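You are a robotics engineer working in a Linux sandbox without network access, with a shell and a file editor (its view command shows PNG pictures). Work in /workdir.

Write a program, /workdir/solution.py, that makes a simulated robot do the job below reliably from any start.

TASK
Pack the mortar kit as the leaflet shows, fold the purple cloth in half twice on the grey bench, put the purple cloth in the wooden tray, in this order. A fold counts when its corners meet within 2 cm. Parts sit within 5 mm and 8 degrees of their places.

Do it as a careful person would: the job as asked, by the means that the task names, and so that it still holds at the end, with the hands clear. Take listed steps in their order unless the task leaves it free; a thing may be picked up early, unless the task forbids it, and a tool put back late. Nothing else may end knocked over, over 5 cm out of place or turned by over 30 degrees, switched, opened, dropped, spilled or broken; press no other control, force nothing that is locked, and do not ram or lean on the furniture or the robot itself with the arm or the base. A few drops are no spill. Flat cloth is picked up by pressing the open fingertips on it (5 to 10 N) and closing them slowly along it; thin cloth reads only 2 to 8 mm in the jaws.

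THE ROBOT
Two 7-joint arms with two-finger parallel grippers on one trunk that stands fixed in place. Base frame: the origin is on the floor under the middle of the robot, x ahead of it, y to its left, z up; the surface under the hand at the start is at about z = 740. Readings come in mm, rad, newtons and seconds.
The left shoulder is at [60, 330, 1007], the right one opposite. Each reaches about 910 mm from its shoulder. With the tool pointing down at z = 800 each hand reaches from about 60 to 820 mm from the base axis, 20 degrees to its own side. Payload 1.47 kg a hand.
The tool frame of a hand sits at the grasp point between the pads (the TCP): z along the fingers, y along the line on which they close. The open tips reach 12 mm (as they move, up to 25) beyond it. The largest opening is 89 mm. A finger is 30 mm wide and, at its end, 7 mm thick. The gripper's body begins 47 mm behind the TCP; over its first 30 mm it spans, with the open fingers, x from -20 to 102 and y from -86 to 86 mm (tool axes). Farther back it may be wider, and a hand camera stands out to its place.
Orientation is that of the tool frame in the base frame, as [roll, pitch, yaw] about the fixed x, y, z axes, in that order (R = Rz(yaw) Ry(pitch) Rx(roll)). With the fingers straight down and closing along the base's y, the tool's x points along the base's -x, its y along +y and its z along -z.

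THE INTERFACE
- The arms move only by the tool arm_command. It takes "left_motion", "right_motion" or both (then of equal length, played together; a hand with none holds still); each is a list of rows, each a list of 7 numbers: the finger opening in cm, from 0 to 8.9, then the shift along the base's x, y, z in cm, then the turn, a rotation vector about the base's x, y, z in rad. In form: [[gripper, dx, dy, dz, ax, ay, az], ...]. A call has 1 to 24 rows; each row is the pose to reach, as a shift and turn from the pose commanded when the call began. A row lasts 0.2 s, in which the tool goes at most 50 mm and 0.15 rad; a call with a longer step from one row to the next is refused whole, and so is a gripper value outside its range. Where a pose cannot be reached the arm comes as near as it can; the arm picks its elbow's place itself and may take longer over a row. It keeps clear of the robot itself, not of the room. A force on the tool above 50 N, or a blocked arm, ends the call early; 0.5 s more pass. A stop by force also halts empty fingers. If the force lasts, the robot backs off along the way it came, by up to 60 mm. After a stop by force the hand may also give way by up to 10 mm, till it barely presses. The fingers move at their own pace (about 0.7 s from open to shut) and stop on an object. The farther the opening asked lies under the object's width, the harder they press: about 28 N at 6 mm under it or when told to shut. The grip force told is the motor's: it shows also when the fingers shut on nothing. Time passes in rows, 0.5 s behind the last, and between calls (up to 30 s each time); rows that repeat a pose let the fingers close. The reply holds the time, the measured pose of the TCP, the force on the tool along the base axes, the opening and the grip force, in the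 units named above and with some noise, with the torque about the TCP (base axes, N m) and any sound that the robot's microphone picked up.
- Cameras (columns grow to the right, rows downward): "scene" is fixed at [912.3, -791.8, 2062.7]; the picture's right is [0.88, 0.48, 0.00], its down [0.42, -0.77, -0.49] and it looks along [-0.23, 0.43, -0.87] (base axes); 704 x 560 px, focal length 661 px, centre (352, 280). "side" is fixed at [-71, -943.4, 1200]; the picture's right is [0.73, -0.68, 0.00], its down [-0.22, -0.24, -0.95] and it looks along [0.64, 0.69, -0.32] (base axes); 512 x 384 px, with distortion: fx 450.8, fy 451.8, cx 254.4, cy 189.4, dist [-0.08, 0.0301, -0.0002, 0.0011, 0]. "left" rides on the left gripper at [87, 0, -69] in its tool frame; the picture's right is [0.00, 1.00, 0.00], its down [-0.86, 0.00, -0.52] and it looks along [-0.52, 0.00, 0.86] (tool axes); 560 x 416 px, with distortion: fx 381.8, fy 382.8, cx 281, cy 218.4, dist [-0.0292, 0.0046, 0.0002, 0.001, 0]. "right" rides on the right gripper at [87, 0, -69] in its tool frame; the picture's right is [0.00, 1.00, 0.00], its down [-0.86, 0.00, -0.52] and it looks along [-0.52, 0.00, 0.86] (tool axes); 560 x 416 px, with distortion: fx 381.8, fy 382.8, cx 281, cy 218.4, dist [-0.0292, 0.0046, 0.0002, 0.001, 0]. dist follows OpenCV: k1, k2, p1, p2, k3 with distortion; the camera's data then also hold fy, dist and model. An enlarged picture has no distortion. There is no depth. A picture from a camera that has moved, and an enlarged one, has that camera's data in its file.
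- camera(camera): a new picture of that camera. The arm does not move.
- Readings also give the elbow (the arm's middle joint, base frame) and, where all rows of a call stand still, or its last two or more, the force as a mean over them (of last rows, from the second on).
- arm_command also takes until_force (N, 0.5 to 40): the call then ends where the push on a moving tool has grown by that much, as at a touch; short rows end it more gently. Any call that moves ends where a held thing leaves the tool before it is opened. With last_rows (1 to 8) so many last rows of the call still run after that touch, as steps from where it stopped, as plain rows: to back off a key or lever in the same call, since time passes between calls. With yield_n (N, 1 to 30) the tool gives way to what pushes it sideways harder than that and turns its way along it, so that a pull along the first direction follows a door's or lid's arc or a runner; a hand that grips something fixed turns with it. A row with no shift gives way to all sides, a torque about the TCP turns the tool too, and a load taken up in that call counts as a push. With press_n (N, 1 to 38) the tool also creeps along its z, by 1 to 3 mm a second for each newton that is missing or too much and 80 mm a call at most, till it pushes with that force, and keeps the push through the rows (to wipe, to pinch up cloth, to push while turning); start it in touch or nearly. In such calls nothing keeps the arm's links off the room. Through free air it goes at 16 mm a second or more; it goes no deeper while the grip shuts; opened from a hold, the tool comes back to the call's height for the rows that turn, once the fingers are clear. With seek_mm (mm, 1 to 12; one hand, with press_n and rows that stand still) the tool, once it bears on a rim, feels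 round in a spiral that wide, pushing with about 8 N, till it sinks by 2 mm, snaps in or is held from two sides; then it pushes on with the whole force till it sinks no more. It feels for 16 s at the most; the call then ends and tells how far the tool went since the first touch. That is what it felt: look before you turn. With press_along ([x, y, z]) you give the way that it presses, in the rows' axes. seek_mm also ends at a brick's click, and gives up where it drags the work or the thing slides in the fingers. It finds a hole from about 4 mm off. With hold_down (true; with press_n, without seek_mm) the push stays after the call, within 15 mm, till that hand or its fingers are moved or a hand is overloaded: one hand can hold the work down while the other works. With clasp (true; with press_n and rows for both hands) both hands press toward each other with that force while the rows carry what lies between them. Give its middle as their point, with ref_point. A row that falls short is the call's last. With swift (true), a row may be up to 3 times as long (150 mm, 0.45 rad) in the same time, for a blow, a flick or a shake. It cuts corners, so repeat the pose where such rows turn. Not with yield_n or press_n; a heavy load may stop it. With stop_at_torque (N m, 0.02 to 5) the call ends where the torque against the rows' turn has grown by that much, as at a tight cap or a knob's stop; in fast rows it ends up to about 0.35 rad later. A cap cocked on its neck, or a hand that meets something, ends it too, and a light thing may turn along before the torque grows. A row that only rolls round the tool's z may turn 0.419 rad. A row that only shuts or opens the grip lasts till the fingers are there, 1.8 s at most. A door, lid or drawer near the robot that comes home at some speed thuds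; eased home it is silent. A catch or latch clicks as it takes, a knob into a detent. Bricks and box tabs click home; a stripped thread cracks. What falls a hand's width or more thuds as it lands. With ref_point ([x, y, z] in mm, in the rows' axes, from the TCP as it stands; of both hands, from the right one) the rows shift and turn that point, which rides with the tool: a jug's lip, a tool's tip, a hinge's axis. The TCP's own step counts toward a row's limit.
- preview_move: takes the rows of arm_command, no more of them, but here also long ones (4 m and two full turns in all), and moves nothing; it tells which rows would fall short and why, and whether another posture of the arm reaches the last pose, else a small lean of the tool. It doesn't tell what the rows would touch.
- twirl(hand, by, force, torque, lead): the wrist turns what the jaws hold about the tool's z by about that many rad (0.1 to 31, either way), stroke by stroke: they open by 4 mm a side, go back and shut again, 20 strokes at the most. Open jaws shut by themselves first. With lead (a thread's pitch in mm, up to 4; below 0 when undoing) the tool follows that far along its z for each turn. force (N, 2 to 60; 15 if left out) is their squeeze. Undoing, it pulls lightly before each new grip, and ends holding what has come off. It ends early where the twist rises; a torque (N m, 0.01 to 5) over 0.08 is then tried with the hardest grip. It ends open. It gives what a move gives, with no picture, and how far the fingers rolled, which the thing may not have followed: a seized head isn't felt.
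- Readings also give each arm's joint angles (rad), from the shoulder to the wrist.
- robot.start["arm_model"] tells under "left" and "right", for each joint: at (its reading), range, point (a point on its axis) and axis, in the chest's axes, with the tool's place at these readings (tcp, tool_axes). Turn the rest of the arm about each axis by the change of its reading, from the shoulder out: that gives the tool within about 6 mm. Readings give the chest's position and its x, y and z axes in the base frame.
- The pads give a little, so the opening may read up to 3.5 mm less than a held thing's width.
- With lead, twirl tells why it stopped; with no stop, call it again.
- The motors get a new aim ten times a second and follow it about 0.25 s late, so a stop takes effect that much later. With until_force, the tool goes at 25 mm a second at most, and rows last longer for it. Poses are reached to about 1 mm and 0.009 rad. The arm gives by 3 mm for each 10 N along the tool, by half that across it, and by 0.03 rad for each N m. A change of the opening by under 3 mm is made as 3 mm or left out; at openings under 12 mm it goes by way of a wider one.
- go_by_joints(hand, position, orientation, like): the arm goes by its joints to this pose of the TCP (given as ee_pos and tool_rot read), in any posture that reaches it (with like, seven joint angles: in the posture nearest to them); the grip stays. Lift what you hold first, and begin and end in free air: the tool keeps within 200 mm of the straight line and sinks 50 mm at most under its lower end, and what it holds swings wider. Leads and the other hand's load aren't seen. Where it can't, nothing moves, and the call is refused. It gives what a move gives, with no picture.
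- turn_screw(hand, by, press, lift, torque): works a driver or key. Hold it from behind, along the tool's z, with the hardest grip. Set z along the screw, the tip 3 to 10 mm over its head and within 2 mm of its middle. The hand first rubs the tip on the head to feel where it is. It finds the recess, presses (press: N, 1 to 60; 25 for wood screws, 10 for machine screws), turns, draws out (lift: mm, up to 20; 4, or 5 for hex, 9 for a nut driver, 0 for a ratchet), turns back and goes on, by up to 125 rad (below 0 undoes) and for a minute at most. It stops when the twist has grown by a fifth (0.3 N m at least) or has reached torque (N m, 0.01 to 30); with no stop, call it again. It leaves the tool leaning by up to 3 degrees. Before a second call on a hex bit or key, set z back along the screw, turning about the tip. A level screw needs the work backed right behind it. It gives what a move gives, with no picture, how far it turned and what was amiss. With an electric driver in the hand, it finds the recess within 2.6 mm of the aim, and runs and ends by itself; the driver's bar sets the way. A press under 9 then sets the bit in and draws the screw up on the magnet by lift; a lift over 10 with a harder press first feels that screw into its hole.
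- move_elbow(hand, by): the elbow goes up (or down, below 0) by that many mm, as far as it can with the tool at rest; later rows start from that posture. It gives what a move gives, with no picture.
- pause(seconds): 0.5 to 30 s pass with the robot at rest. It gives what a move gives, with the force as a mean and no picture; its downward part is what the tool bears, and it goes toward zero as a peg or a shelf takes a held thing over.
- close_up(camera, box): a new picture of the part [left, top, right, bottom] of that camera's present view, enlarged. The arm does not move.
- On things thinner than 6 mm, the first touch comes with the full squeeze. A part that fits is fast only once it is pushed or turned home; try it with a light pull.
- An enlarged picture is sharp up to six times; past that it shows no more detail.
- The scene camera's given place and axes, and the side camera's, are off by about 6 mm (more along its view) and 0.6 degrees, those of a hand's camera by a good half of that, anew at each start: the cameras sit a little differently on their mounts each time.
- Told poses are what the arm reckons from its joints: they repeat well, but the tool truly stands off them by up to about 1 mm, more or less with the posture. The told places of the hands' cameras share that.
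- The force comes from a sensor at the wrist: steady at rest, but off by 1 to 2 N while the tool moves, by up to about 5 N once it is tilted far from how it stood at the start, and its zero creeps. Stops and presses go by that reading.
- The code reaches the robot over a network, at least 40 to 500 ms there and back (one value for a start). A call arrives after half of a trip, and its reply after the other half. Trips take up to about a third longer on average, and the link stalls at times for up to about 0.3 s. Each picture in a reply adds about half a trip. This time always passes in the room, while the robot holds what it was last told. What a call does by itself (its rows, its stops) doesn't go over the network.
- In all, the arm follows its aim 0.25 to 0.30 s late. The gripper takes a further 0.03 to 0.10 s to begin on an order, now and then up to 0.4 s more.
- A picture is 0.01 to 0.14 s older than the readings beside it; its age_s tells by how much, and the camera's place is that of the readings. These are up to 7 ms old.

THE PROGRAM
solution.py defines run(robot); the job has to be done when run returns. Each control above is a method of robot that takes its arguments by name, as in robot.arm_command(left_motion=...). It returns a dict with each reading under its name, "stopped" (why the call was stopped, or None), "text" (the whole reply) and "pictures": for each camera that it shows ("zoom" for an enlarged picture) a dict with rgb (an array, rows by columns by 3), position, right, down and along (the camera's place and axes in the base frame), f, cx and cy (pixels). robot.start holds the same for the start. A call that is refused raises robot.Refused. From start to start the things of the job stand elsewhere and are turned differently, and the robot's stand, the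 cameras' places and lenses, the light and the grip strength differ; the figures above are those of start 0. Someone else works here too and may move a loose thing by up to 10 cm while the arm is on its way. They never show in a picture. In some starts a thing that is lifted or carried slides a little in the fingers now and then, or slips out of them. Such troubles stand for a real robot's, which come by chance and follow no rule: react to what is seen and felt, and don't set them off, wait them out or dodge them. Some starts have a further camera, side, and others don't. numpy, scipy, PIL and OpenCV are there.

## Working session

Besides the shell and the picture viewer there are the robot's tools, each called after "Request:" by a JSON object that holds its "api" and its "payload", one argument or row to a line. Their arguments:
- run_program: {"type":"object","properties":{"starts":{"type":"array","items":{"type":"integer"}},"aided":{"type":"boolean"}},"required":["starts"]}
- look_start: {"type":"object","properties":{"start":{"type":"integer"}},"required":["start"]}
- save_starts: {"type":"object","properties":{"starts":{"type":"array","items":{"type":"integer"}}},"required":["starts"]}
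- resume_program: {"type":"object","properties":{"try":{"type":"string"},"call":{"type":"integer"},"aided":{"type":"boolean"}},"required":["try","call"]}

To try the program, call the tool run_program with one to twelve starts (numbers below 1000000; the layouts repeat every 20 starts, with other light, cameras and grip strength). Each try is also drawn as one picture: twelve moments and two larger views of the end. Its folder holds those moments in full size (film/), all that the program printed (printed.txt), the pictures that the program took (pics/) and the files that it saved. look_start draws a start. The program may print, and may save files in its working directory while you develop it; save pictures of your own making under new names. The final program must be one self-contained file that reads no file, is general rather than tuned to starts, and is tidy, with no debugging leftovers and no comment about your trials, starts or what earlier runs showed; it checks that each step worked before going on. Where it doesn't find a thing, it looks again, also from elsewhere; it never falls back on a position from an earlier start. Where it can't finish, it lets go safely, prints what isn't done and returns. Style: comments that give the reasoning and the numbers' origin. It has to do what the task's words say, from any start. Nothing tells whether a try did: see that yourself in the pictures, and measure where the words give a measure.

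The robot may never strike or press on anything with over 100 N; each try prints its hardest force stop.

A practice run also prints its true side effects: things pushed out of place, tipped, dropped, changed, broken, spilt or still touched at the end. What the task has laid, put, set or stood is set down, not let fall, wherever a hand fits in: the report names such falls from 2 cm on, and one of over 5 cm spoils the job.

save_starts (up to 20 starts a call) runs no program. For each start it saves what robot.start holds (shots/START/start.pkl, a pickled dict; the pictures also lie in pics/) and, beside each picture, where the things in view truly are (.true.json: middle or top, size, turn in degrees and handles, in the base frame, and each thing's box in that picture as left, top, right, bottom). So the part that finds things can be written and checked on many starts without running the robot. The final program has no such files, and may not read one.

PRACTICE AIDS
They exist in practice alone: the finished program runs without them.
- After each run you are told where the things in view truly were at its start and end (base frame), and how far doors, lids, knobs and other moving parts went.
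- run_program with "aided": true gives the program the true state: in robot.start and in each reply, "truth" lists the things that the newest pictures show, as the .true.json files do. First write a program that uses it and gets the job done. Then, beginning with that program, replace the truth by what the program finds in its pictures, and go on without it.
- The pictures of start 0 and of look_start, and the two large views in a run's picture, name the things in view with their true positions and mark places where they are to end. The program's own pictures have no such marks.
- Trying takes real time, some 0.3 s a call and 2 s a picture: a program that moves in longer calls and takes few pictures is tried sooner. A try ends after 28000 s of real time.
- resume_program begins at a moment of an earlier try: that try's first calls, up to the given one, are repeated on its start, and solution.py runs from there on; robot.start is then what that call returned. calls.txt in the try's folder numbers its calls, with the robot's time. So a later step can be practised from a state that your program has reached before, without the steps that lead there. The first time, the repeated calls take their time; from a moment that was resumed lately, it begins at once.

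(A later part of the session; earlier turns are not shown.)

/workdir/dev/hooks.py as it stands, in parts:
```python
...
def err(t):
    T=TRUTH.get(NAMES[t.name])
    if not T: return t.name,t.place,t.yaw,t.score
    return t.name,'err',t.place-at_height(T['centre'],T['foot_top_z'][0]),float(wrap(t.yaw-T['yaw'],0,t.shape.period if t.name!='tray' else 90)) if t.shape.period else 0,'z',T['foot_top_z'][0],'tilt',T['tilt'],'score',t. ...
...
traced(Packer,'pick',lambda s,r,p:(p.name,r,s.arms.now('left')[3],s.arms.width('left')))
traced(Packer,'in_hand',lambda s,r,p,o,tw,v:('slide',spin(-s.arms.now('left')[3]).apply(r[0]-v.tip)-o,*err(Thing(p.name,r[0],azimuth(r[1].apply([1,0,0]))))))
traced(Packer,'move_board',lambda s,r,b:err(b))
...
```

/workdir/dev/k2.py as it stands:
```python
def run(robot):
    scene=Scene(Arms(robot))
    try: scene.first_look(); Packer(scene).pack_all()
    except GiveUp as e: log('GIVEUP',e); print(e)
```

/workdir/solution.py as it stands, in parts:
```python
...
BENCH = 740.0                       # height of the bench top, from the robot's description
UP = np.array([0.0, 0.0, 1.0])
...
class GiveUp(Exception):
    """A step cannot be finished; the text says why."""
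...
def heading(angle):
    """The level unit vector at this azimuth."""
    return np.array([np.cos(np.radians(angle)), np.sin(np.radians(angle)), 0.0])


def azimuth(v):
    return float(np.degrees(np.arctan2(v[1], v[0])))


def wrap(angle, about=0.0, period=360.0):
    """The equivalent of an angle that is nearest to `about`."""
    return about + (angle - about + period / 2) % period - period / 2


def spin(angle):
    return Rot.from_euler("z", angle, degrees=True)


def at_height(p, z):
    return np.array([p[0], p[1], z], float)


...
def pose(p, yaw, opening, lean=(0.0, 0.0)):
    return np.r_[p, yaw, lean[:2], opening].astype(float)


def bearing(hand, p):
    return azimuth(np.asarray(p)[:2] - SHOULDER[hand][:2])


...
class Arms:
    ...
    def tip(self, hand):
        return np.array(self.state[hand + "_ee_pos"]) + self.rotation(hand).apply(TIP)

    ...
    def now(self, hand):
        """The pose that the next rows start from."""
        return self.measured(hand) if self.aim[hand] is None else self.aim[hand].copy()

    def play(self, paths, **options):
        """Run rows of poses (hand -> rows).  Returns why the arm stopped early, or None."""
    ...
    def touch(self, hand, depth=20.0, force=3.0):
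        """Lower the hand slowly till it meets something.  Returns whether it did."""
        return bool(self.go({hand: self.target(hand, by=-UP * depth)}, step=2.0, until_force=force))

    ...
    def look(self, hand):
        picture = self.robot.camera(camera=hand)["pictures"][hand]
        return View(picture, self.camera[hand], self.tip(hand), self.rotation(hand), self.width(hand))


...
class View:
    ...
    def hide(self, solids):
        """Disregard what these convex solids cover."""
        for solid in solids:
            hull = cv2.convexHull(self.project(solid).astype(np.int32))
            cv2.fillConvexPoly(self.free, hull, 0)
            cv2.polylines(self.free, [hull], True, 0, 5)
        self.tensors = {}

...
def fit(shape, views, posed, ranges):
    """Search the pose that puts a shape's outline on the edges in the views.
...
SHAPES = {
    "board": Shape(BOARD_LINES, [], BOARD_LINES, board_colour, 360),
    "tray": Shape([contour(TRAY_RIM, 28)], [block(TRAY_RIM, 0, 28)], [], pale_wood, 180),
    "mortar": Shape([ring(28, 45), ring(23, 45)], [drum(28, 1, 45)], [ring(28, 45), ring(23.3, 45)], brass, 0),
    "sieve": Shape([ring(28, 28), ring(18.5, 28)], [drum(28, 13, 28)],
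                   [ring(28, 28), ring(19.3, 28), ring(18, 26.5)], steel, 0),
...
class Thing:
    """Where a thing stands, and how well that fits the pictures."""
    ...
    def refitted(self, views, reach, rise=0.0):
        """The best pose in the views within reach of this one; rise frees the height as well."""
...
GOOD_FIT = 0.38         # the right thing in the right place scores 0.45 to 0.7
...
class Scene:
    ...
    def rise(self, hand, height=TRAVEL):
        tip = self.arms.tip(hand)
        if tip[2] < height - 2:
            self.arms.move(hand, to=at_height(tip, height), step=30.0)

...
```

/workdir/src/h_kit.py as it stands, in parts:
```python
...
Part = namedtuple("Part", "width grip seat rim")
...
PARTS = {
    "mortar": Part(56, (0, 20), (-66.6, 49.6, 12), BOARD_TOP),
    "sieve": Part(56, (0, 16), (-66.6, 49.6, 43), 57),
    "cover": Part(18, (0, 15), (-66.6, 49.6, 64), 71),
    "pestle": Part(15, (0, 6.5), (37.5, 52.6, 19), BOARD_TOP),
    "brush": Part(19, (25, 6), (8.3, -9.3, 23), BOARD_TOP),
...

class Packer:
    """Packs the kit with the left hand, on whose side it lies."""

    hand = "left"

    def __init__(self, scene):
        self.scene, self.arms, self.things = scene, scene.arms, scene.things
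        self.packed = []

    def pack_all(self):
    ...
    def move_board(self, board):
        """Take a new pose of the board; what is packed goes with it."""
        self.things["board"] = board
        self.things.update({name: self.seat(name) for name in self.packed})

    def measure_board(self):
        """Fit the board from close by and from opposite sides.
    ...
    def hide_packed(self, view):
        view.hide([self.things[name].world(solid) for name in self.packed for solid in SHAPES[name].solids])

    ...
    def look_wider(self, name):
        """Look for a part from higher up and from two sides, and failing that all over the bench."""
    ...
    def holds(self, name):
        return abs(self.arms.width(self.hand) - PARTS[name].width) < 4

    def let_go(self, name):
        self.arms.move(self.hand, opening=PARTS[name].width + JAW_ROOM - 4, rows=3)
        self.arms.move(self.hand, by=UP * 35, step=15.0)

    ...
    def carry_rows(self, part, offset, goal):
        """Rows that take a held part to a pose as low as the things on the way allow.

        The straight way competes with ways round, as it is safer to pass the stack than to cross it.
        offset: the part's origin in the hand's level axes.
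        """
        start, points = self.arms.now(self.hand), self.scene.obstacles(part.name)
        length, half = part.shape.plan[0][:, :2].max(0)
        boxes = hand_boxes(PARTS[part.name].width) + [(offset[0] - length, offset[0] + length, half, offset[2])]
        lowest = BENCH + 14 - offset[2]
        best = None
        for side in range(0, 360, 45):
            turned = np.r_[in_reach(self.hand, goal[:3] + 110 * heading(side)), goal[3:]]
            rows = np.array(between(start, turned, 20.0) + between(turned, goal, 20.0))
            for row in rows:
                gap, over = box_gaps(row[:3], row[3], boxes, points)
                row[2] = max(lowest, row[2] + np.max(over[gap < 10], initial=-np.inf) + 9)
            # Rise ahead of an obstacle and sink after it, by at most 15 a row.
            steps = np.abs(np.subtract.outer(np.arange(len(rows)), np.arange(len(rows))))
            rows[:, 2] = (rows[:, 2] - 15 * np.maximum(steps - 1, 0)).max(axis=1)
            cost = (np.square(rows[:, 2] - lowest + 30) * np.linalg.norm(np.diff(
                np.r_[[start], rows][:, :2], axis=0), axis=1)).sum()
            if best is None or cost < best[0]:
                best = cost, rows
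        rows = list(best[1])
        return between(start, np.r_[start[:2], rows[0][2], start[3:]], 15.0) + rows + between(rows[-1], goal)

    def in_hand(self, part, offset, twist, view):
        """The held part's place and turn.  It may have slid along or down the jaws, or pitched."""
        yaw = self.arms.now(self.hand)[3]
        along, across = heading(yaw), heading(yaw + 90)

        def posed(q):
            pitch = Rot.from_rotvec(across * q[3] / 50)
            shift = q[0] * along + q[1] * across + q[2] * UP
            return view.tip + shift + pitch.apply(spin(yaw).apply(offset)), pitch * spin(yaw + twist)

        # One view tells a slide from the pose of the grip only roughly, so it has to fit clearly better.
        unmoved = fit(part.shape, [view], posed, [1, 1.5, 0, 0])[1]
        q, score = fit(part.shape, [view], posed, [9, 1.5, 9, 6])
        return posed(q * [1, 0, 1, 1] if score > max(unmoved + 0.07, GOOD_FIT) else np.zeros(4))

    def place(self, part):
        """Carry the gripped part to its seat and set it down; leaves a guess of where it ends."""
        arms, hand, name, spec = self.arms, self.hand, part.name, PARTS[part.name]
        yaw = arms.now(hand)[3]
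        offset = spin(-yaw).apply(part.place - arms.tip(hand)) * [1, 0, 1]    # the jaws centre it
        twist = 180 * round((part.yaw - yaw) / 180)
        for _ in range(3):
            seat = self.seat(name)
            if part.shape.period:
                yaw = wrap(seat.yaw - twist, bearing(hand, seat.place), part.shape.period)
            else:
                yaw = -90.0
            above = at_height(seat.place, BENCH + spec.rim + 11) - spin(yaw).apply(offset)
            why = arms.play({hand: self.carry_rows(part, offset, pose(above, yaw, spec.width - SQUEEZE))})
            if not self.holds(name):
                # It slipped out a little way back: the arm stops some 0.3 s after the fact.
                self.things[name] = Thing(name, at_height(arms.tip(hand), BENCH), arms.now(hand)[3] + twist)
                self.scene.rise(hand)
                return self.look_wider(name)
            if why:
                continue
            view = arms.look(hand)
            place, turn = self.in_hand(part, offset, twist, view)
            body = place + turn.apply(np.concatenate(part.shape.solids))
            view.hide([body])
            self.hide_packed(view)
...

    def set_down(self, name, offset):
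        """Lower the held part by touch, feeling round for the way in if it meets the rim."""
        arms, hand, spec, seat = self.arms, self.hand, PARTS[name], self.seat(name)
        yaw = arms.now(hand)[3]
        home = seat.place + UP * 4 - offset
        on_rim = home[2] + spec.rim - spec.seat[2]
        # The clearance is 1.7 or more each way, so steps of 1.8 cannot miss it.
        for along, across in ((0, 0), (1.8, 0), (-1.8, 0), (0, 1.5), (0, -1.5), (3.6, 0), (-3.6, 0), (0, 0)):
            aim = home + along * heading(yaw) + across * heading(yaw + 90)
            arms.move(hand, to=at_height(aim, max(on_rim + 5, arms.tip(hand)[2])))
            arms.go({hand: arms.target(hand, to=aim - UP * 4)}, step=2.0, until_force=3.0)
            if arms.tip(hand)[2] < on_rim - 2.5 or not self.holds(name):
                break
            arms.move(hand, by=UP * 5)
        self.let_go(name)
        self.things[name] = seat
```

View /workdir/my/m.png

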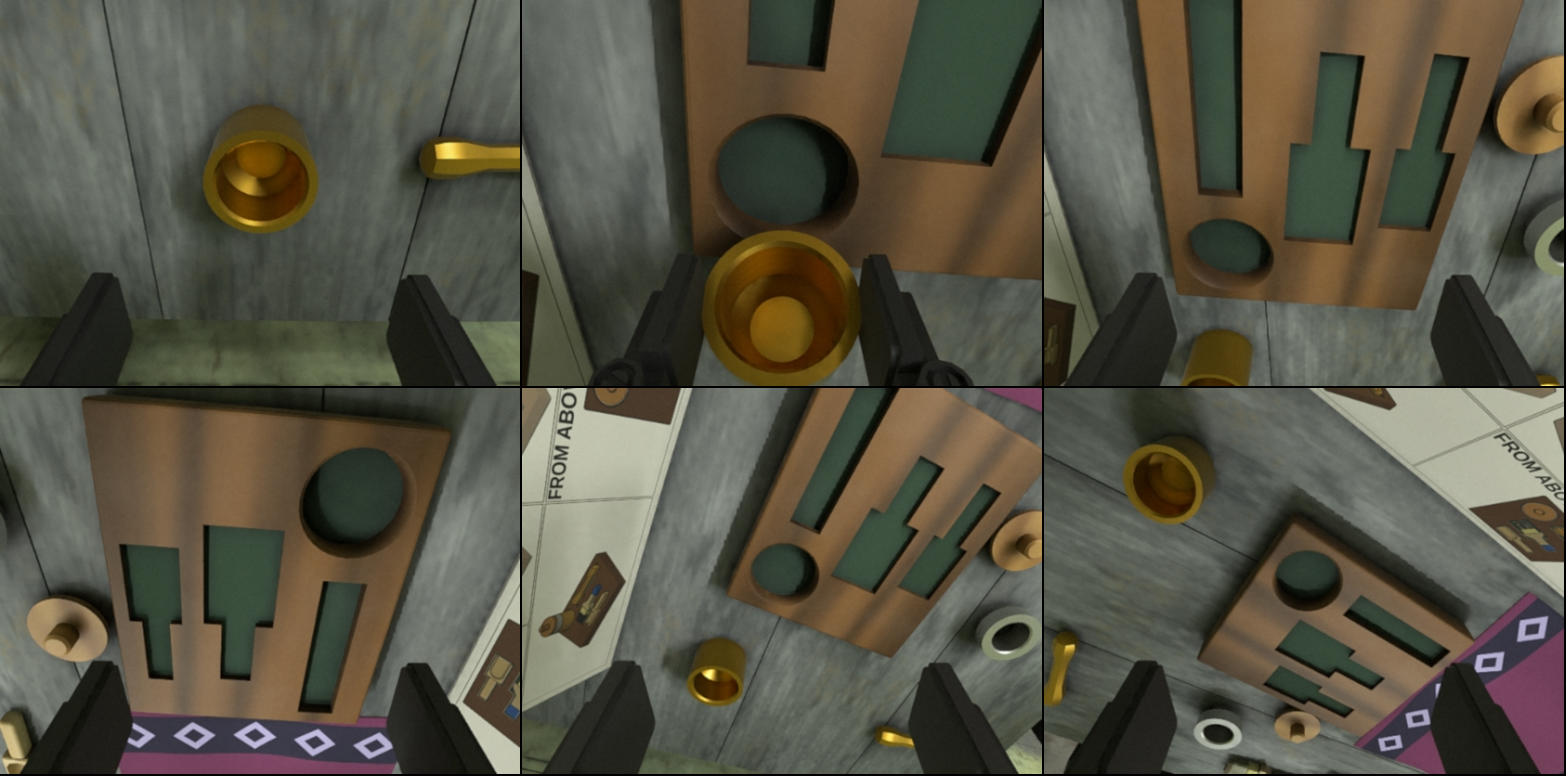

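```bash
cd /workdir && cat exp/cl.py exp/ml.py exp/f2.py exp/e19.py exp/v20.py
```

```text
def frame(C):
    ex=unit(C[1]-C[0]+C[2]-C[3]); ex[2]=0; ey=np.array([-ex[1],ex[0],0]); return ex,ey
def drag(g,C,back,W=44):
    ex,ey=frame(C); a=az(ex)
    P={'right':C[0]+ex*35+ey*35,'left':C[3]+ex*35-ey*35}; Y={'right':90+a,'left':-90+a}
    g.go(**{h:dict(p=[*P[h][:2],840],yaw=Y[h],open=W) for h in P})
    g.go(**{h:dict(p=[*P[h][:2],752]) for h in P})
    for h in P: g.go(step=2,kw=dict(until_force=2),**{h:dict(d=[0,0,-20])})
    A={}
    for h in P:
        a=g.now(h); b=a.copy(); b[:3]-=ex*back; A[h]=np.r_[[a]*3,np.linspace(a,b,11)[1:]]
    g.path(A,press_n=4); g.say('dragged')
    g.go(**{h:dict(d=[0,0,60]) for h in P})
def tri(P,Q,H,t,r=0.12):
    # triangular path with a rounded top
    u=abs(2*t-1); u=u if u>r else (u*u/r+r)/2
    p=P*(1-t)+Q*t; p[2]+=H*(1-u); return p
def fold1(g,C,v,box):
    ex,ey=frame(C); a=az(ex); W=v['W']
    inw={'right':ey,'left':-ey}; K={'right':C[1],'left':C[2]}; N={'right':C[0],'left':C[3]}
    ia,ib=W/2+v.get('a',7),v.get('b',15); Y={'right':90+a,'left':-90+a}; sh={h:-ex*W/2*v.get('sh',1) for h in K}
    P={h:K[h]-ex*ia+inw[h]*ib for h in K}
    g.go(**{h:dict(p=[*P[h][:2],800],yaw=Y[h],open=W) for h in P})
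    g.go(**{h:dict(p=[*P[h][:2],724+tipd(W)]) for h in P})
    pinch2(g,sh,v.get('F',6))
    g.shot('l1','left')
    P={h:g.p(h)+inw[h]*v.get('slack',2) for h in P}
    Q={h:N[h]+ex*v['end']+inw[h]*(ib+v.get('slack',2))+[0,0,v['z']] for h in P}
    for k,(t0,t1) in enumerate([(0,.5),(.5,1)]):
        g.path({h:[np.r_[tri(P[h],Q[h],v['H'],t),Y[h],v['lean']*t,0,0] for t in np.linspace(t0,t1,13)[1:]] for h in P}); g.say('arc')
        pass
    g.shot('l2','left')
    g.go(rows=4,**{h:dict(open=v['O'],d=-ex*v.get('od',0)) for h in P})
    g.corners('l3','left')
    g.go(step=10,**{h:dict(d=-ex*v['sweep'][0]+[0,0,v['sweep'][1]]) for h in P})
    g.go(**{h:dict(d=[0,0,60]) for h in P})
def overview(g,C,tag,box):
    c=C.mean(0)
    g.go(left=dict(p=[400,300,950],lean=[0,0],open=89),right=dict(p=[c[0],c[1]+90,990],yaw=90,lean=[0,15],open=89))
    C=g.corners('c'+tag,box=box); g.shot('r'+tag,'right'); return C
def tipd(w): return np.interp(w,[0,11,20,30,45,60,75,89],[24.3,25,25.2,25,23.6,21.4,17,12.2])
def pinch2(g,sh,force=7,n=6,still=4):
    for h in sh: g.go(step=2,kw=dict(until_force=3),**{h:dict(d=[0,0,-20])})
    P={}
    for h in sh:
        a=g.now(h); b=a.copy(); b[:3]+=sh[h]; b[6]=0
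        P[h]=np.r_[[a]*still,np.linspace(a,b,max(n,int(a[6]/7))+1)[1:],[b]*3]
        P[h][:,2]+=tipd(P[h][:,6])-tipd(a[6])
    g.path(P,press_n=force)

def clear(g):
    spots=[[-40,-50],[40,-50]]; B=np.array(g.T['kit board']['centre']) if 'kit board' in g.T else None
    C=np.array(g.T['purple cloth']['own_corners']); T=dict(g.T); k=0
    for n in ('powder scoop','knobbed cover','small brush'):
        if n not in T: continue
        c=np.array(T[n]['centre'])
        if c[1]>C[3,1]+70: continue
        y=T[n]['yaw'] if n!='knobbed cover' else -90
        y=(y+150)%180-150
        g.go(step=48,left=dict(p=[c[0],c[1],830],yaw=y,open=70)); g.go(left=dict(p=[c[0],c[1],742])); g.go(rows=4,left=dict(open=0))
        g.go(left=dict(d=[0,0,70])); g.go(step=48,left=dict(p=[B[0]-55+55*k,B[1],810],yaw=-90)); g.go(left=dict(d=[0,0,-38])); g.go(rows=3,left=dict(open=60)); g.go(left=dict(d=[0,0,80])); k+=1
def fold2(g,C,v,box,h):
    # right end onto left end
    ey=unit((C[3]+C[2]-C[0]-C[1])*[1,1,0]); ex=np.array([ey[1],-ey[0],0]); W=v['W']; Y=az(ex)
    K=C[0]+ex*v['mid']; N=C[3]+ex*v['mid']; K[2]=N[2]=741; N=N+ex*v.get('dx',0)
    P=K+ey*(W/2-5)
    g.go(**{h:dict(p=[*P[:2],830],yaw=Y,open=W,lean=[0,0])}); g.go(**{h:dict(p=[*P[:2],728+tipd(W)])})
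    pinch2(g,{h:ey*W/2},v.get('F',6)); g.say('pinched2',h)
    g.corners('k1',h)
    P=g.p(h); Q=N-ey*v['end']+[0,0,v['z']]
    for k,(t0,t1) in enumerate([(0,.5),(.5,1)]):
        g.path({h:[np.r_[tri(P,Q,v['H'],t),Y,0,-v['lean']*t,0] for t in np.linspace(t0,t1,15)[1:]]}); g.say('arc',h)
        pass
    g.shot('k2',h)
    g.go(rows=4,**{h:dict(open=v['O'])})
    g.corners('k3',h)
    g.go(step=10,**{h:dict(d=ey*v['sweep'][0]+[0,0,v['sweep'][1]])})
    g.go(**{h:dict(d=[0,0,60])})
def spread(C): return int(max(np.linalg.norm(a-b) for a in C for b in C))
def closeview(g,C,tag,box,up=200):
    c=C.mean(0)+[60,-40,0]
    g.go(left=dict(p=[400,330,950],lean=[0,0],open=89),right=dict(p=[c[0],c[1]+20,740+up],yaw=90,lean=[0,10],open=89))
    C=g.corners('c'+tag,box=box); g.shot('r'+tag,'right'); return C

def rel(C):
    return np.round(C[:3]-C[3]).astype(int).tolist()
def F1(W,b,**k): return dict(dict(W=W,b=b,a=-5,lean=25,H=115-(W-44)*.5,end=W-22,z=10,O=24,sweep=(W-4,0)),**k)
def F2(W,mid,**k): return dict(dict(W=W,mid=mid,dx=-8,lean=30,H=150-(W-50)*.5,end=W-14,z=16,O=28,sweep=(W+5,3)),**k)
def poly(pts,step=14):
    out=[]
    for a,b in zip(pts[:-1],pts[1:]):
        a,b=np.array(a,float),np.array(b,float); n=int(max(np.linalg.norm((b-a)[:2])/step,abs(b[2]-a[2])/6))+1
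        out+=list(np.linspace(a,b,n+1)[1:])
    return out
def midlift(g,P,Y,u,half,v,tag,L0=None,shift=np.zeros(3)):
    W=v['W']; L0=L0 or {h:np.zeros(2) for h in P}
    g.go(**{h:dict(p=[*P[h][:2],830],yaw=Y[h],open=W,lean=L0[h]) for h in P})
    g.go(**{h:dict(p=[*P[h][:2],v.get('z0',724)+tipd(W)]) for h in P}); g.say('above'+tag,*P)
    pinch2(g,{h:np.zeros(3) for h in P},v['F'],n=v.get('n',10)); g.say('pinched'+tag,*P)
    pass
    c=np.mean([P[h] for h in P],0); hang=half-W/2
    S={h:np.r_[P[h][:2]+(unit((c-P[h])[:2])*2 if len(P)>1 else 0),740] for h in P}
    def row(h,a,z,ln,k=1): return np.r_[S[h]+u*a+[0,0,z]+shift*k,Y[h],L0[h]-u[:2]*ln,0]
    end=v['end']; zf=v['z']; ln=v['lean']
    a2=end-(hang-20-zf)*v.get('slope',1.1); a1=a2-v.get('run',90)
    g.path({h:[row(h,0,(hang+25)*t,0,0) for t in np.linspace(0,1,9)[1:]]+[row(h,a1*t,hang+25,0,t) for t in np.linspace(0,1,8)[1:]]+[row(h,a1,hang+25,0)]*3 for h in P}); g.say('up'+tag,*P)
    pass
    g.path({h:[row(h,*q) for q in poly([(a1,hang+25,0),(a2,hang-20,ln*.3),(end,zf,ln)])] for h in P}); g.say('down'+tag,*P)
    pass
    g.go(rows=4,**{h:dict(open=v['O']) for h in P})
    g.go(step=12,**{h:dict(d=u*(W/2+20)+[0,0,v.get('sz',15)]) for h in P})
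    g.go(**{h:dict(d=[0,0,60]) for h in P})
def rz(a): return Rot.from_euler('z',a,degrees=True)
def turn(g,c,ey,c2,ang,r=125):
    y=az(ey)-90-45; S={'left':1,'right':-1}
    g.go(**{h:dict(p=[*(c+ey*r*k)[:2],800],yaw=y,open=40,lean=[0,0]) for h,k in S.items()})
    g.go(**{h:dict(p=[*(c+ey*r*k)[:2],750]) for h,k in S.items()})
    for h in S: g.go(step=2,kw=dict(until_force=2),**{h:dict(d=[0,0,-20])})
    g.path({h:[np.r_[(c*(1-t)+c2*t+rz(ang*t).apply(ey)*r*k)[:2],g.p(h)[2],y+ang*t,0,0,40] for t in np.r_[0,0,np.linspace(0,1,21)]] for h,k in S.items()},press_n=4); g.say('turned')
    g.go(**{h:dict(d=[0,0,60]) for h in S})
def transfer(g,K,n,tray,v):
    # K: middle of the crease; n: outward normal
    h='right'; W=v['W']; Y=az(n)+90; Y=(Y+180)%360-180; P=K-n*(W/2-v['off'])
    g.go(right=dict(p=[*P[:2],830],yaw=Y,open=W,lean=[0,0])); g.go(right=dict(p=[*P[:2],732+tipd(W)]))
    pinch2(g,{h:-n*W/2*v['sh']},v['F'],n=8); g.say('pinched3',h); g.shot('p3',h)
    hang=181-W/2+min(v['off'],0); P=g.p(h); c=np.array(tray['centre']); c[2]=745; a=tray['yaw']; u=rz(a).apply([1,0,0])*v['dir']; Y2=a+90
    top=hang+55
    g.path({h:[np.r_[P[:2]-n[:2]*hang*.5*t,741+top*t,Y,0,0,0] for t in np.linspace(0,1,15)[1:]]})
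    def row(a,z,ln): return np.r_[c+u*a+[0,0,z],Y2,-u[:2]*ln,0]
    g.go(step=25,right=dict(p=row(-105,top,0)[:3],yaw=Y2)); g.go(rows=4,right=dict(p=row(-105,hang+15,0)[:3])); g.shot('u3','scene',g.tbox); g.shot('v3',h)
    g.path({h:[row(*q) for q in poly([(-105,hang+15,0),(-40,hang-25,10),(v['end'],v['z'],v['lean'])])]}); g.say('down3',h)
    g.go(rows=4,right=dict(open=30)); g.go(step=10,right=dict(d=u*20+[0,0,30])); g.go(right=dict(d=[0,0,80]))
    g.go(right=dict(p=[c[0]-70,c[1],950],lean=[10,0],open=89)); C=g.corners('c6',box=g.tbox); g.shot('r6',h); log('spread6',spread(C),rel(C))
A=dict(W=54,F=8,b=12,z=16,lean=20,O=24,run=70)
B=dict(W=46,at=64,F=6,H=150,end=42,z=14,O=26,sweep=45,sz=0,dx=4,dir=1,spots=(14,48,82))
def flip(g,C,v):
    h='right'; ey=unit((C[3]+C[2]-C[0]-C[1])*[1,1,0]); ex=np.array([ey[1],-ey[0],0]); W=v['W']; Y=az(ex)
    K=(C[0]+C[1])/2-ex*v['at']; N=(C[2]+C[3])/2-ex*(v['at']-v['dx']); K[2]=N[2]=741
    P=K+ey*(W/2-5)
    g.go(right=dict(p=[*P[:2],810],yaw=Y,open=W,lean=[0,0])); g.go(right=dict(p=[*P[:2],728+tipd(W)]))
    pinch2(g,{h:ey*W/2},v['F']); g.say('pinched2',h)
    P=g.p(h); Q=N-ey*v['end']+[0,0,v['z']]
    g.path({h:[np.r_[tri(P,Q,v['H'],t),Y,0,0,0] for t in np.linspace(0,1,25)[1:]]}); g.say('arc',h)
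    g.go(rows=4,right=dict(open=v['O'])); g.go(step=10,right=dict(d=ey*v['sweep']+[0,0,v['sz']])); g.go(right=dict(d=[0,0,45]))
    E=(C[3]+C[2])/2; E[2]=0
    hem(g,E,ex,ey,v['spots'],740)
    return ex,ey
def hem(g,E,ex,ey,spots,z,h='right'):
    for dx in spots:
        p=E-ex*dx
        a=g.now(h); a[6]=0; R=[a.copy() for i in range(4)]
        R[1][:3]=p-ey*36+[0,0,z+40]; R[2][:3]=p-ey*36+[0,0,z+14]; R[3][:3]=p-ey*8+[0,0,z+9]
        g.path({h:np.r_[np.linspace(R[0],R[1],max(4,int(np.linalg.norm((R[1]-R[0])[:3])/40)+2))[1:],np.linspace(R[1],R[2],3)[1:],np.linspace(R[2],R[3],5)[1:]]})
        g.path({h:[g.now(h)]*4},press_n=6); g.go(right=dict(d=[0,0,30]))

def folds(g,robot):
    a=dict(A); b=B
    g.T={t['name']:t for t in robot.start['truth']}; C=np.array(g.T['purple cloth']['own_corners']); g.tray=dict(g.T['wipe tray'])
    c0=C.mean(0); ex,ey=frame(C); y=az(ex); a['end']=c0[0]-(475 if c0[1]<-30 else 450)
    g.reset('left',[500,250,950],-90); g.reset('right',[500,-300,950],90)
    midlift(g,{'left':(C[2]+C[3])/2-ey*a['b'],'right':(C[0]+C[1])/2+ey*a['b']},{'left':y-90,'right':y+90},-ex,141.5,a,'1')
    g.go(left=dict(p=[400,450,950],yaw=0,lean=[0,0]),right=dict(p=[500,c0[1]-60,930],yaw=0,lean=[0,0]))
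    C=g.corners('c4','right'); log('gaps',np.round(C[1]-C[0]),np.round(C[2]-C[3]))
    ex,ey=flip(g,C,b); c=C.mean(0)+ey*90
    g.go(right=dict(p=[540,c[1],930],open=89))
def pop():
    L=open('/workdir/queue.txt').read().split('\n'); open('/workdir/queue.txt','w').write('\n'.join(L[1:])); log(L[0]); return eval(L[0])
D=dict(at=62,hold=115,HF=8,hi=60,th2=25,end=62,hl=35)
def clamp(g,C,ex,ey,v):
    h='right'; Y=az(ex); K=C.mean(0)-ey*180-ex*v['at']; K[2]=740; ez=np.array([0,0,1.]); dz=0
    def row(s,z,T,w):
        th=np.radians(T); cl=ey*np.cos(th)+ez*np.sin(th); zt=ey*np.sin(th)-ez*np.cos(th); w2=max(w,7)
        return np.r_[K+ey*s+ez*(z+dz+7*np.sin(th))+cl*w2/2+zt*(25-tipd(w2)),Y,ey[:2]*T,w]
    WP=v['wp']; r=row(*WP[0]); H=K+ey*v['hold']
    g.go(right=dict(p=r[:3]+[0,0,60],yaw=Y,open=r[6],lean=r[4:6]))
    g.go(left=dict(p=H+[0,60,100],yaw=Y,open=0,lean=-ey[:2]*v['hl'])); g.go(left=dict(p=H+[0,0,16]),right=dict(p=r[:3]+[0,0,7]))
    g.go(step=2,kw=dict(until_force=v['HF']),left=dict(d=[0,0,-20])); g.say('hold','left')
    g.go(step=2,kw=dict(until_force=2),right=dict(d=[0,0,-20])); dz=g.p(h)[2]-r[2]; log('dz',round(dz,1))
    for k,(a,b) in enumerate(zip(WP[:-1],WP[1:])):
        n=int(max(abs(np.array(b)-a)/[5,5,4,6]))+1
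        g.path({h:[row(*q) for q in np.linspace(a,b,n+1)[1:]]+[row(*b)]*(3 if b[3]==0 else 0)}); g.say('wp',h); g.corners(f's{k}',h)
    g.go(left=dict(d=[0,30,50])); g.go(left=dict(p=[400,400,950],lean=[0,0]))
def carry(g,ey,tray,v):
    h='right'; Y,T=g.now(h)[3],np.linalg.norm(g.now(h)[4:6])
    n=-ey; P=g.p(h); c=np.array(tray['top']); a=tray['yaw']; u=rz(a).apply([1,0,0]); Y2=a+90
    Q=c-u*150; Q[2]=740+v['hi']; L=np.linalg.norm((Q-P)[:2]); R=[]
    if (Q-P)@n<60: Q=P+u*40; Q[2]=740+v['hi']; L=40
    for t in np.linspace(0,1,15)[1:]:
        p=(1-t)**3*P+3*t*(1-t)**2*(P+n*L/3)+3*t*t*(1-t)*(Q-u*L/3)+t**3*Q; p[2]=P[2]+(740+v['hi']-P[2])*min(1,t*1.6); y=Y+(Y2-Y)*t
        R.append(np.r_[p,y,rz(y).apply([0,1,0])[:2]*(T+(v['th2']-T)*t),0])
    g.path({h:R}); g.say('up',h)
    g.go(step=14,right=dict(p=c+u*(v['end']-20)+[0,0,v['hi']-15])); g.go(step=10,right=dict(p=c+u*v['end']+[0,0,14])); g.corners('s5',h)
    g.go(rows=4,right=dict(open=24,d=[0,0,4])); g.go(step=8,right=dict(d=u*16+[0,0,30])); g.go(right=dict(d=[0,0,80]))
    g.go(right=dict(p=[c[0]+10,c[1],960],lean=[0,0],yaw=0,open=89)); C=g.corners('r6',h); C=rz(Y-Y2).apply(C); log('spread6',spread(C),rel(C))
def run(robot):
    g=Rig(robot)
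    if robot.start['t']==0: v=V[layout(robot)]; log(v); folds(g,robot); tray=g.tray
    else: v=pop(); tray=dict(top=[612.,-449,745],yaw=-116)
    v={**D,**v}
    C=g.corners('r5','right'); log('spread',spread(C),rel(C)); ex=rz(g.now('right')[3]).apply([1,0,0]); ey=rz(90).apply(ex)
    clamp(g,C,ex,ey,v); carry(g,ey,tray,v)
def nip(W,s,**k): return dict(wp=[(-10,0,52,W),(s,0,52,W),(s+4,3,52,0)],hold=80,hl=20,end=72,**k)
V={0:nip(24,16),3:nip(24,16),15:nip(24,16),16:nip(24,16),8:nip(24,10),19:nip(24,10),5:nip(24,10),10:nip(29,13),2:nip(29,13),4:nip(20,13),7:nip(20,13),6:nip(24,13,at=80)}
B['dx']=0
```

```bash
cd /workdir && cat exp/base.py; cat my/last.sh; cat my/mont.py
```

```text
import numpy as np, cv2, pickle, time
from scipy.spatial.transform import Rotation as Rot
def tool(yaw,lx=0.0,ly=0.0):
    # yaw: azimuth of the camera side; (lx,ly): degrees by which the fingers point toward +x, +y
    return Rot.from_rotvec([ly,-lx,0],degrees=True)*Rot.from_euler('z',yaw,degrees=True)*Rot.from_euler('x',180,degrees=True)
def log(*a):
    with open('log.txt','a') as f: print(*a,file=f)
TIP=np.array([0,0,25.])
def unit(v): return np.array(v)/np.linalg.norm(v)
def az(v): return np.degrees(np.arctan2(v[1],v[0]))
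class Rig:
    # positions are those of the shut fingertips
    def __init__(s,robot):
        s.robot=robot; s.st=robot.start; s.open={'left':88.8,'right':88.8}
        s.ori={'left':np.array([-180.,0,0]),'right':np.array([180.,0,0])}
        if 'arm_model' not in s.st or s.st['t']>0:
          for h in s.ori:
                z=s.R(h).apply([0,0,1]); a=np.degrees(np.arccos(-z[2])); l=z[:2]/max(np.linalg.norm(z[:2]),1e-9)*a
                x=(Rot.from_rotvec([l[1],-l[0],0],degrees=True).inv()*s.R(h)).apply([1,0,0]); y=az(x)
                j7=np.degrees(s.st[h+'_joint angles'][6])*(1 if h=='left' else -1)
                y+=360*round((j7-y)/360)
                s.ori[h]=np.r_[y,l]
                w=s.st[h+'_gripper_width']; s.open[h]=w if s.st[h+'_grasp_force']<5 else 0
        s.n=0
    def p(s,h): return np.array(s.st[h+'_ee_pos'])+s.R(h).apply(TIP)
    def R(s,h): return Rot.from_euler('xyz',s.st[h+'_tool_rot'])
    def path(s,paths,**kw):
        # paths: hand -> rows of [x,y,z,yaw,lx,ly,open]
        base={h:(np.array(s.st[h+'_ee_pos']),s.R(h)) for h in paths}
        n=len(next(iter(paths.values())))
        for i in range(0,n,24):
            a={}
            for h,P in paths.items():
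                p0,R0=base[h]; rows=[]
                for v in P[i:i+24]:
                    R=tool(*v[3:6]); p=np.array(v[:3])-R.apply(TIP)
                    rows.append([float(np.clip(v[6]/10,0,8.9)),*((p-p0)/10),*(R*R0.inv()).as_rotvec()])
                a[h+'_motion']=rows; base[h]=(p,R); s.open[h]=v[6]; s.ori[h]=np.array(v[3:6])
            s.st=s.robot.arm_command(**a,**kw); s.n+=1
            for h in paths:
                if not s.st['stopped'] and 'press_n' not in kw and np.linalg.norm(base[h][0]-s.st[h+'_ee_pos'])>12: log('SHORT',h,np.round(base[h][0]),np.round(s.st[h+'_joint angles'],2),s.st['text'][:400].replace('\n',' | '))
            if s.st['stopped']:
                if 'as much as was asked' not in s.st['stopped']: log('STOP',s.st['stopped'][:90])
                break
        return s.st
    def now(s,h):
        z=s.R(h).apply([0,0,1]); a=np.degrees(np.arccos(np.clip(-z[2],-1,1))); l=z[:2]/max(np.linalg.norm(z[:2]),1e-9)*a
        y=az((Rot.from_rotvec([l[1],-l[0],0],degrees=True).inv()*s.R(h)).apply([1,0,0])); y+=360*round((s.ori[h][0]-y)/360)
        o=np.r_[y,l]
        if np.abs(o-s.ori[h]).max()>1: s.ori[h]=o
        return np.r_[s.p(h),s.ori[h],s.open[h]]
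    def go(s,step=40,rows=1,kw={},**T):
        A={};n=rows
        for h,t in T.items():
            a=s.now(h)
            b=np.r_[t.get('p',a[:3])+np.array(t.get('d',[0,0,0])),t.get('yaw',a[3]),t.get('lean',a[4:6]),t.get('open',a[6])]
            n=max(n,int(np.linalg.norm(b[:3]-a[:3])/step)+1,int(np.linalg.norm(b[3:6]-a[3:6])/7.3)+1)
            A[h]=(a,b)
        return s.path({h:np.linspace(a,b,n+1)[1:] for h,(a,b) in A.items()},**kw)
    def reset(s,h,p,yaw):
        sg=1 if h=='left' else -1; p=np.array(p,float)+[0,0,25]; d=p-[60,330*sg,1007]; b=np.arctan2(d[1],d[0])
        r,z=np.hypot(*d[:2])-76,d[2]+247; D=np.hypot(r,z); A,B=297.7,351.2
        j2=np.pi/2-np.arctan2(z,r)-np.arccos((A*A+D*D-B*B)/(2*A*D))-.177; j4=3.541-np.arccos((A*A+B*B-D*D)/(2*A*B))
        like=[-sg*b,j2,0,j4,0,np.pi-j2-j4,sg*(np.radians(yaw)-b)]
        t=s.st['t']; s.st=s.robot.go_by_joints(hand=h,position=list(p),orientation=list(tool(yaw).as_euler('xyz')),like=like); s.n+=1
        s.ori[h]=np.array([yaw,0.,0]); log('reset',h,np.round(like,2),np.round(s.st[h+'_joint angles'],2),round(s.st['t']-t,1))
    def joints(s): log('J',*[np.round(s.st[h+'_joint angles'],2) for h in ('left','right')])
    def say(s,tag,*H):
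        t=s.st; log(f"[{s.n}] {tag}",*[f"{h[0]}: p={np.round(s.p(h)).astype(int).tolist()} F={np.round(t[h+'_force']).astype(int).tolist()} w={t[h+'_gripper_width']}" for h in H or ('left','right')])
    def shot(s,name,cam='scene',box=None):
        r=s.robot.camera(camera=cam) if box is None else s.robot.close_up(camera=cam,box=[int(b) for b in box]); s.n+=1
        p=next(iter(r['pictures'].values())); cv2.imwrite(name+'.png',p['rgb'][:,:,::-1])
        s.T={t['name']:t for t in r.get('truth',[])}
        return p
    def corners(s,tag='',cam='scene',box=None):
        s.shot(tag,cam,box); c=s.T['purple cloth']; C=np.array(c['own_corners']); log(tag,C.astype(int).tolist(),'top',c['top_z'],'open',c.get('lies_open'),{k:v for k,v in c.items() if k not in('name','centre','corners','top_z','own_corners','lies_open','box')}); return C
    def pinch(s,shift,force=7,n=6):
        for h in shift:
            s.go(step=2,kw=dict(until_force=3),**{h:dict(d=[0,0,-20])})
        P={}
        for h in shift:
            a=s.now(h); b=a.copy(); b[:3]+=shift[h]; b[6]=0
            P[h]=np.r_[[a]*4,np.linspace(a,b,n+1)[1:],[b]*3]
        s.path(P,press_n=force)
        s.say('pinched',*shift)
def proj(p,X):
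    d=np.array(X,float)-p['position']; z=d@p['along']
    return np.stack([p['cx']+p['f']*(d@p['right'])/z,p['cy']+p['f']*(d@p['down'])/z],-1)
def boxof(p,X,m=20):
    u=proj(p,X); c=(u.min(0)+u.max(0))/2; h=max((u.max(0)-u.min(0))/2/[1.257,1])+m
    H,W=p['rgb'].shape[:2]
    return [max(0,c[0]-h*1.257),max(0,c[1]-h),min(W,c[0]+h*1.257),min(H,c[1]+h)]
KEY={376.1:0,419.1:1,388.4:2,395.3:3,402.0:4,490.0:5,450.5:6,422.9:7,364.7:8,433.8:9,395.4:10,407.1:11,406.1:12,464.7:13,406.4:14,404.9:15,475.1:16,425.0:17,430.6:18,381.0:19}
def layout(robot):
    x,y,z=robot.start['left_ee_pos']
    L={0:(376,109,1066),1:(419,196,1056),2:(388,49,1093),3:(395,241,1089),4:(402,230,1086),5:(490,443,1054),6:(450,287,989),7:(423,188,1035),8:(365,285,1093),9:(434,163,1063),10:(395,241.5,1093),11:(407,220,1047),12:(406,223,1086.6),13:(465,441,1019),14:(406,222,1074),15:(405,225,1086.8),16:(475,271,1001),17:(425,321,1042),18:(431,169,995),19:(381,262,1073)}
    return min(L,key=lambda k:np.linalg.norm(np.array(L[k])-[x,y,z]))
# last.sh width names... : logs + montage for all starts of the last run_program call
cd /workdir; P=$(ls -d runs/* | tail -1 | sed 's/_.*//'); W=$1; shift; L=""
for r in $(ls -d /workdir/${P}_* | sort -V); do echo "== $r"; grep -E "${G:-.}" $r/log.txt | cut -c1-${CUT:-150}; for n in "$@"; do if [ -f $r/$n.png ]; then L="$L $r/$n.png"; else L="$L /workdir/my/blank.png"; fi; done; done
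[ $# -gt 0 ] && python3 my/mont.py ${COLS:-$#} $W $L
import sys,glob,cv2,numpy as np
# mont.py cols width name1 name2 ... (in the last run, or run given by RUN env) -> my/m.png
import os
run=os.environ.get('RUN') or sorted(glob.glob('/workdir/runs/*'))[-1]
cols=int(sys.argv[1]); W=int(sys.argv[2]); H=int(W*.77); I=[]
for n in sys.argv[3:]:
    for f in sorted(glob.glob(n if n.startswith('/') else f'{run}/{n}.png')):
        im=cv2.imread(f); s=min(W/im.shape[1],H/im.shape[0]); im=cv2.resize(im,None,fx=s,fy=s,interpolation=cv2.INTER_AREA)
        o=np.zeros((H,W,3),np.uint8); o[:im.shape[0],:im.shape[1]]=im[:H,:W]
        cv2.putText(o,os.path.basename(f)[:-4],(5,18),0,.6,(0,255,255),2); I.append(o)
while len(I)%cols: I.append(np.zeros((H,W,3),np.uint8))
cv2.imwrite('/workdir/my/m.png',np.vstack([np.hstack(I[i:i+cols]) for i in range(0,len(I),cols)]))
```

```bash
cd /workdir
python3 - <<'E'
import re
s=open('src/h_kit.py').read()
s=s.replace('"mortar": Part(56, (0, 20),','"mortar": Part(56, (0, 27),')
s=s.replace('''class Packer:
''','''def overlap(name):
    """How far down the fingers reach on a part: it can sag by so much and still be held."""
    return SHAPES[name].height - PARTS[name].grip[1]


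class Packer:
''',1)
s=s.replace('''row[2] = max(lowest, row[2] + np.max(over[gap < 10], initial=-np.inf) + 9)''','''row[2] = max(lowest, row[2] + np.max(over[gap < 10], initial=-np.inf) + overlap(part.name) + 2)''')
a=s.index('    def in_hand(')
b=s.index('    def set_down(')
s=s[:a]+'''    def in_hand(self, part, offset, twist, view):
        """The held part's place and turn, or None.  It may have slid along or down the jaws, or pitched."""
        yaw, sag = self.arms.now(self.hand)[3], overlap(part.name) / 2
        along, across = heading(yaw), heading(yaw + 90)

        def posed(q):
            pitch = Rot.from_rotvec(across * q[3] / 50)
            shift = q[0] * along + q[1] * across + q[2] * UP
            return view.tip + shift + pitch.apply(spin(yaw).apply(offset)), pitch * spin(yaw + twist)

        # One view tells a slide from the pose of the grip only roughly, so it has to fit clearly better.
        unmoved = fit(part.shape, [view], posed, [1, 1.5, 0, 0])[1]
        q, score = fit(part.shape, [view], lambda q: posed(q - [0, 0, sag, 0]), [9, 1.5, sag + 1, 6])
        self.dbg = unmoved, score, q
        if score > max(unmoved + 0.07, GOOD_FIT):
            return posed(q * [1, 0, 1, 1] - [0, 0, sag, 0])
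        return posed(np.zeros(4)) if unmoved > 0.3 else None

    def carry(self, part, offset, twist, place, yaw):
        """Bring the held part over a place.  If it slips out, find it again and return False."""
        arms, hand, name = self.arms, self.hand, part.name
        above = place + UP * (overlap(name) + 2) - spin(yaw).apply(offset)
        for _ in range(2):
            why = arms.play({hand: self.carry_rows(part, offset, pose(above, yaw, arms.opening[hand]))})
            if not self.holds(name):
                self.things[name] = Thing(name, at_height(arms.tip(hand), BENCH), arms.now(hand)[3] + twist)
                self.scene.rise(hand)
                self.look_wider(name)
                return False
            if not why:
                return True
        raise GiveUp(f"the way of the {name} is blocked")

    def place(self, part):
        """Carry the gripped part to its seat and set it down; leaves a guess of where it ends."""
        arms, hand, name, seat = self.arms, self.hand, part.name, self.seat(part.name)
        first_yaw = arms.now(hand)[3]
        offset = spin(-first_yaw).apply(part.place - arms.tip(hand)) * [1, 0, 1]    # the jaws centre it
        twist = 180 * round((part.yaw - first_yaw) / 180)
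        yaw = wrap(seat.yaw - twist, bearing(hand, seat.place), part.shape.period) if part.shape.period else -90.0
        if not self.carry(part, offset, twist, at_height(seat.place, BENCH + PARTS[name].rim), yaw):
            return
        view = arms.look(hand)
        held = self.in_hand(part, offset, twist, view)
        if held:
            place, turn = held
            view.hide([place + turn.apply(np.concatenate(part.shape.solids))])
            self.hide_packed(view)
            board = self.things["board"].refitted([view], 3.0)
            if board.score > GOOD_FIT:
                self.move_board(board)
                return self.set_down(name, place + turn.apply(UP * 4) - view.tip)
        # The part or the board is not as it should be: put the part back and measure both anew.
        if self.carry(part, offset, twist, part.place, first_yaw):
            arms.touch(hand, overlap(name) + 6)
            self.let_go(name)
        self.measure_board()

'''+s[b:]
s=s.replace('''        yaw = arms.now(hand)[3]
        home = seat.place + UP * 4 - offset''','''        yaw = arms.now(hand)[3]
        home = seat.place + UP * 4 - offset''')
open('src/h_kit.py','w').write(s)
h=open('dev/hooks.py').read()
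h=h.replace("lambda s,r,p,o,tw,v:('slide',spin(-s.arms.now('left')[3]).apply(r[0]-v.tip)-o,*err(Thing(p.name,r[0],azimuth(r[1].apply([1,0,0]))))))","lambda s,r,p,o,tw,v:(*s.dbg,'slide',spin(-s.arms.now('left')[3]).apply(r[0]-v.tip)-o,*err(Thing(p.name,r[0],azimuth(r[1].apply([1,0,0]))))) if r else ('NONE',*s.dbg,*err(p)))")
open('dev/hooks.py','w').write(h)
E
cat src/*.py dev/hooks.py dev/k2.py > solution.py; python3 -c "import solution"
```

```text
(no output)
```

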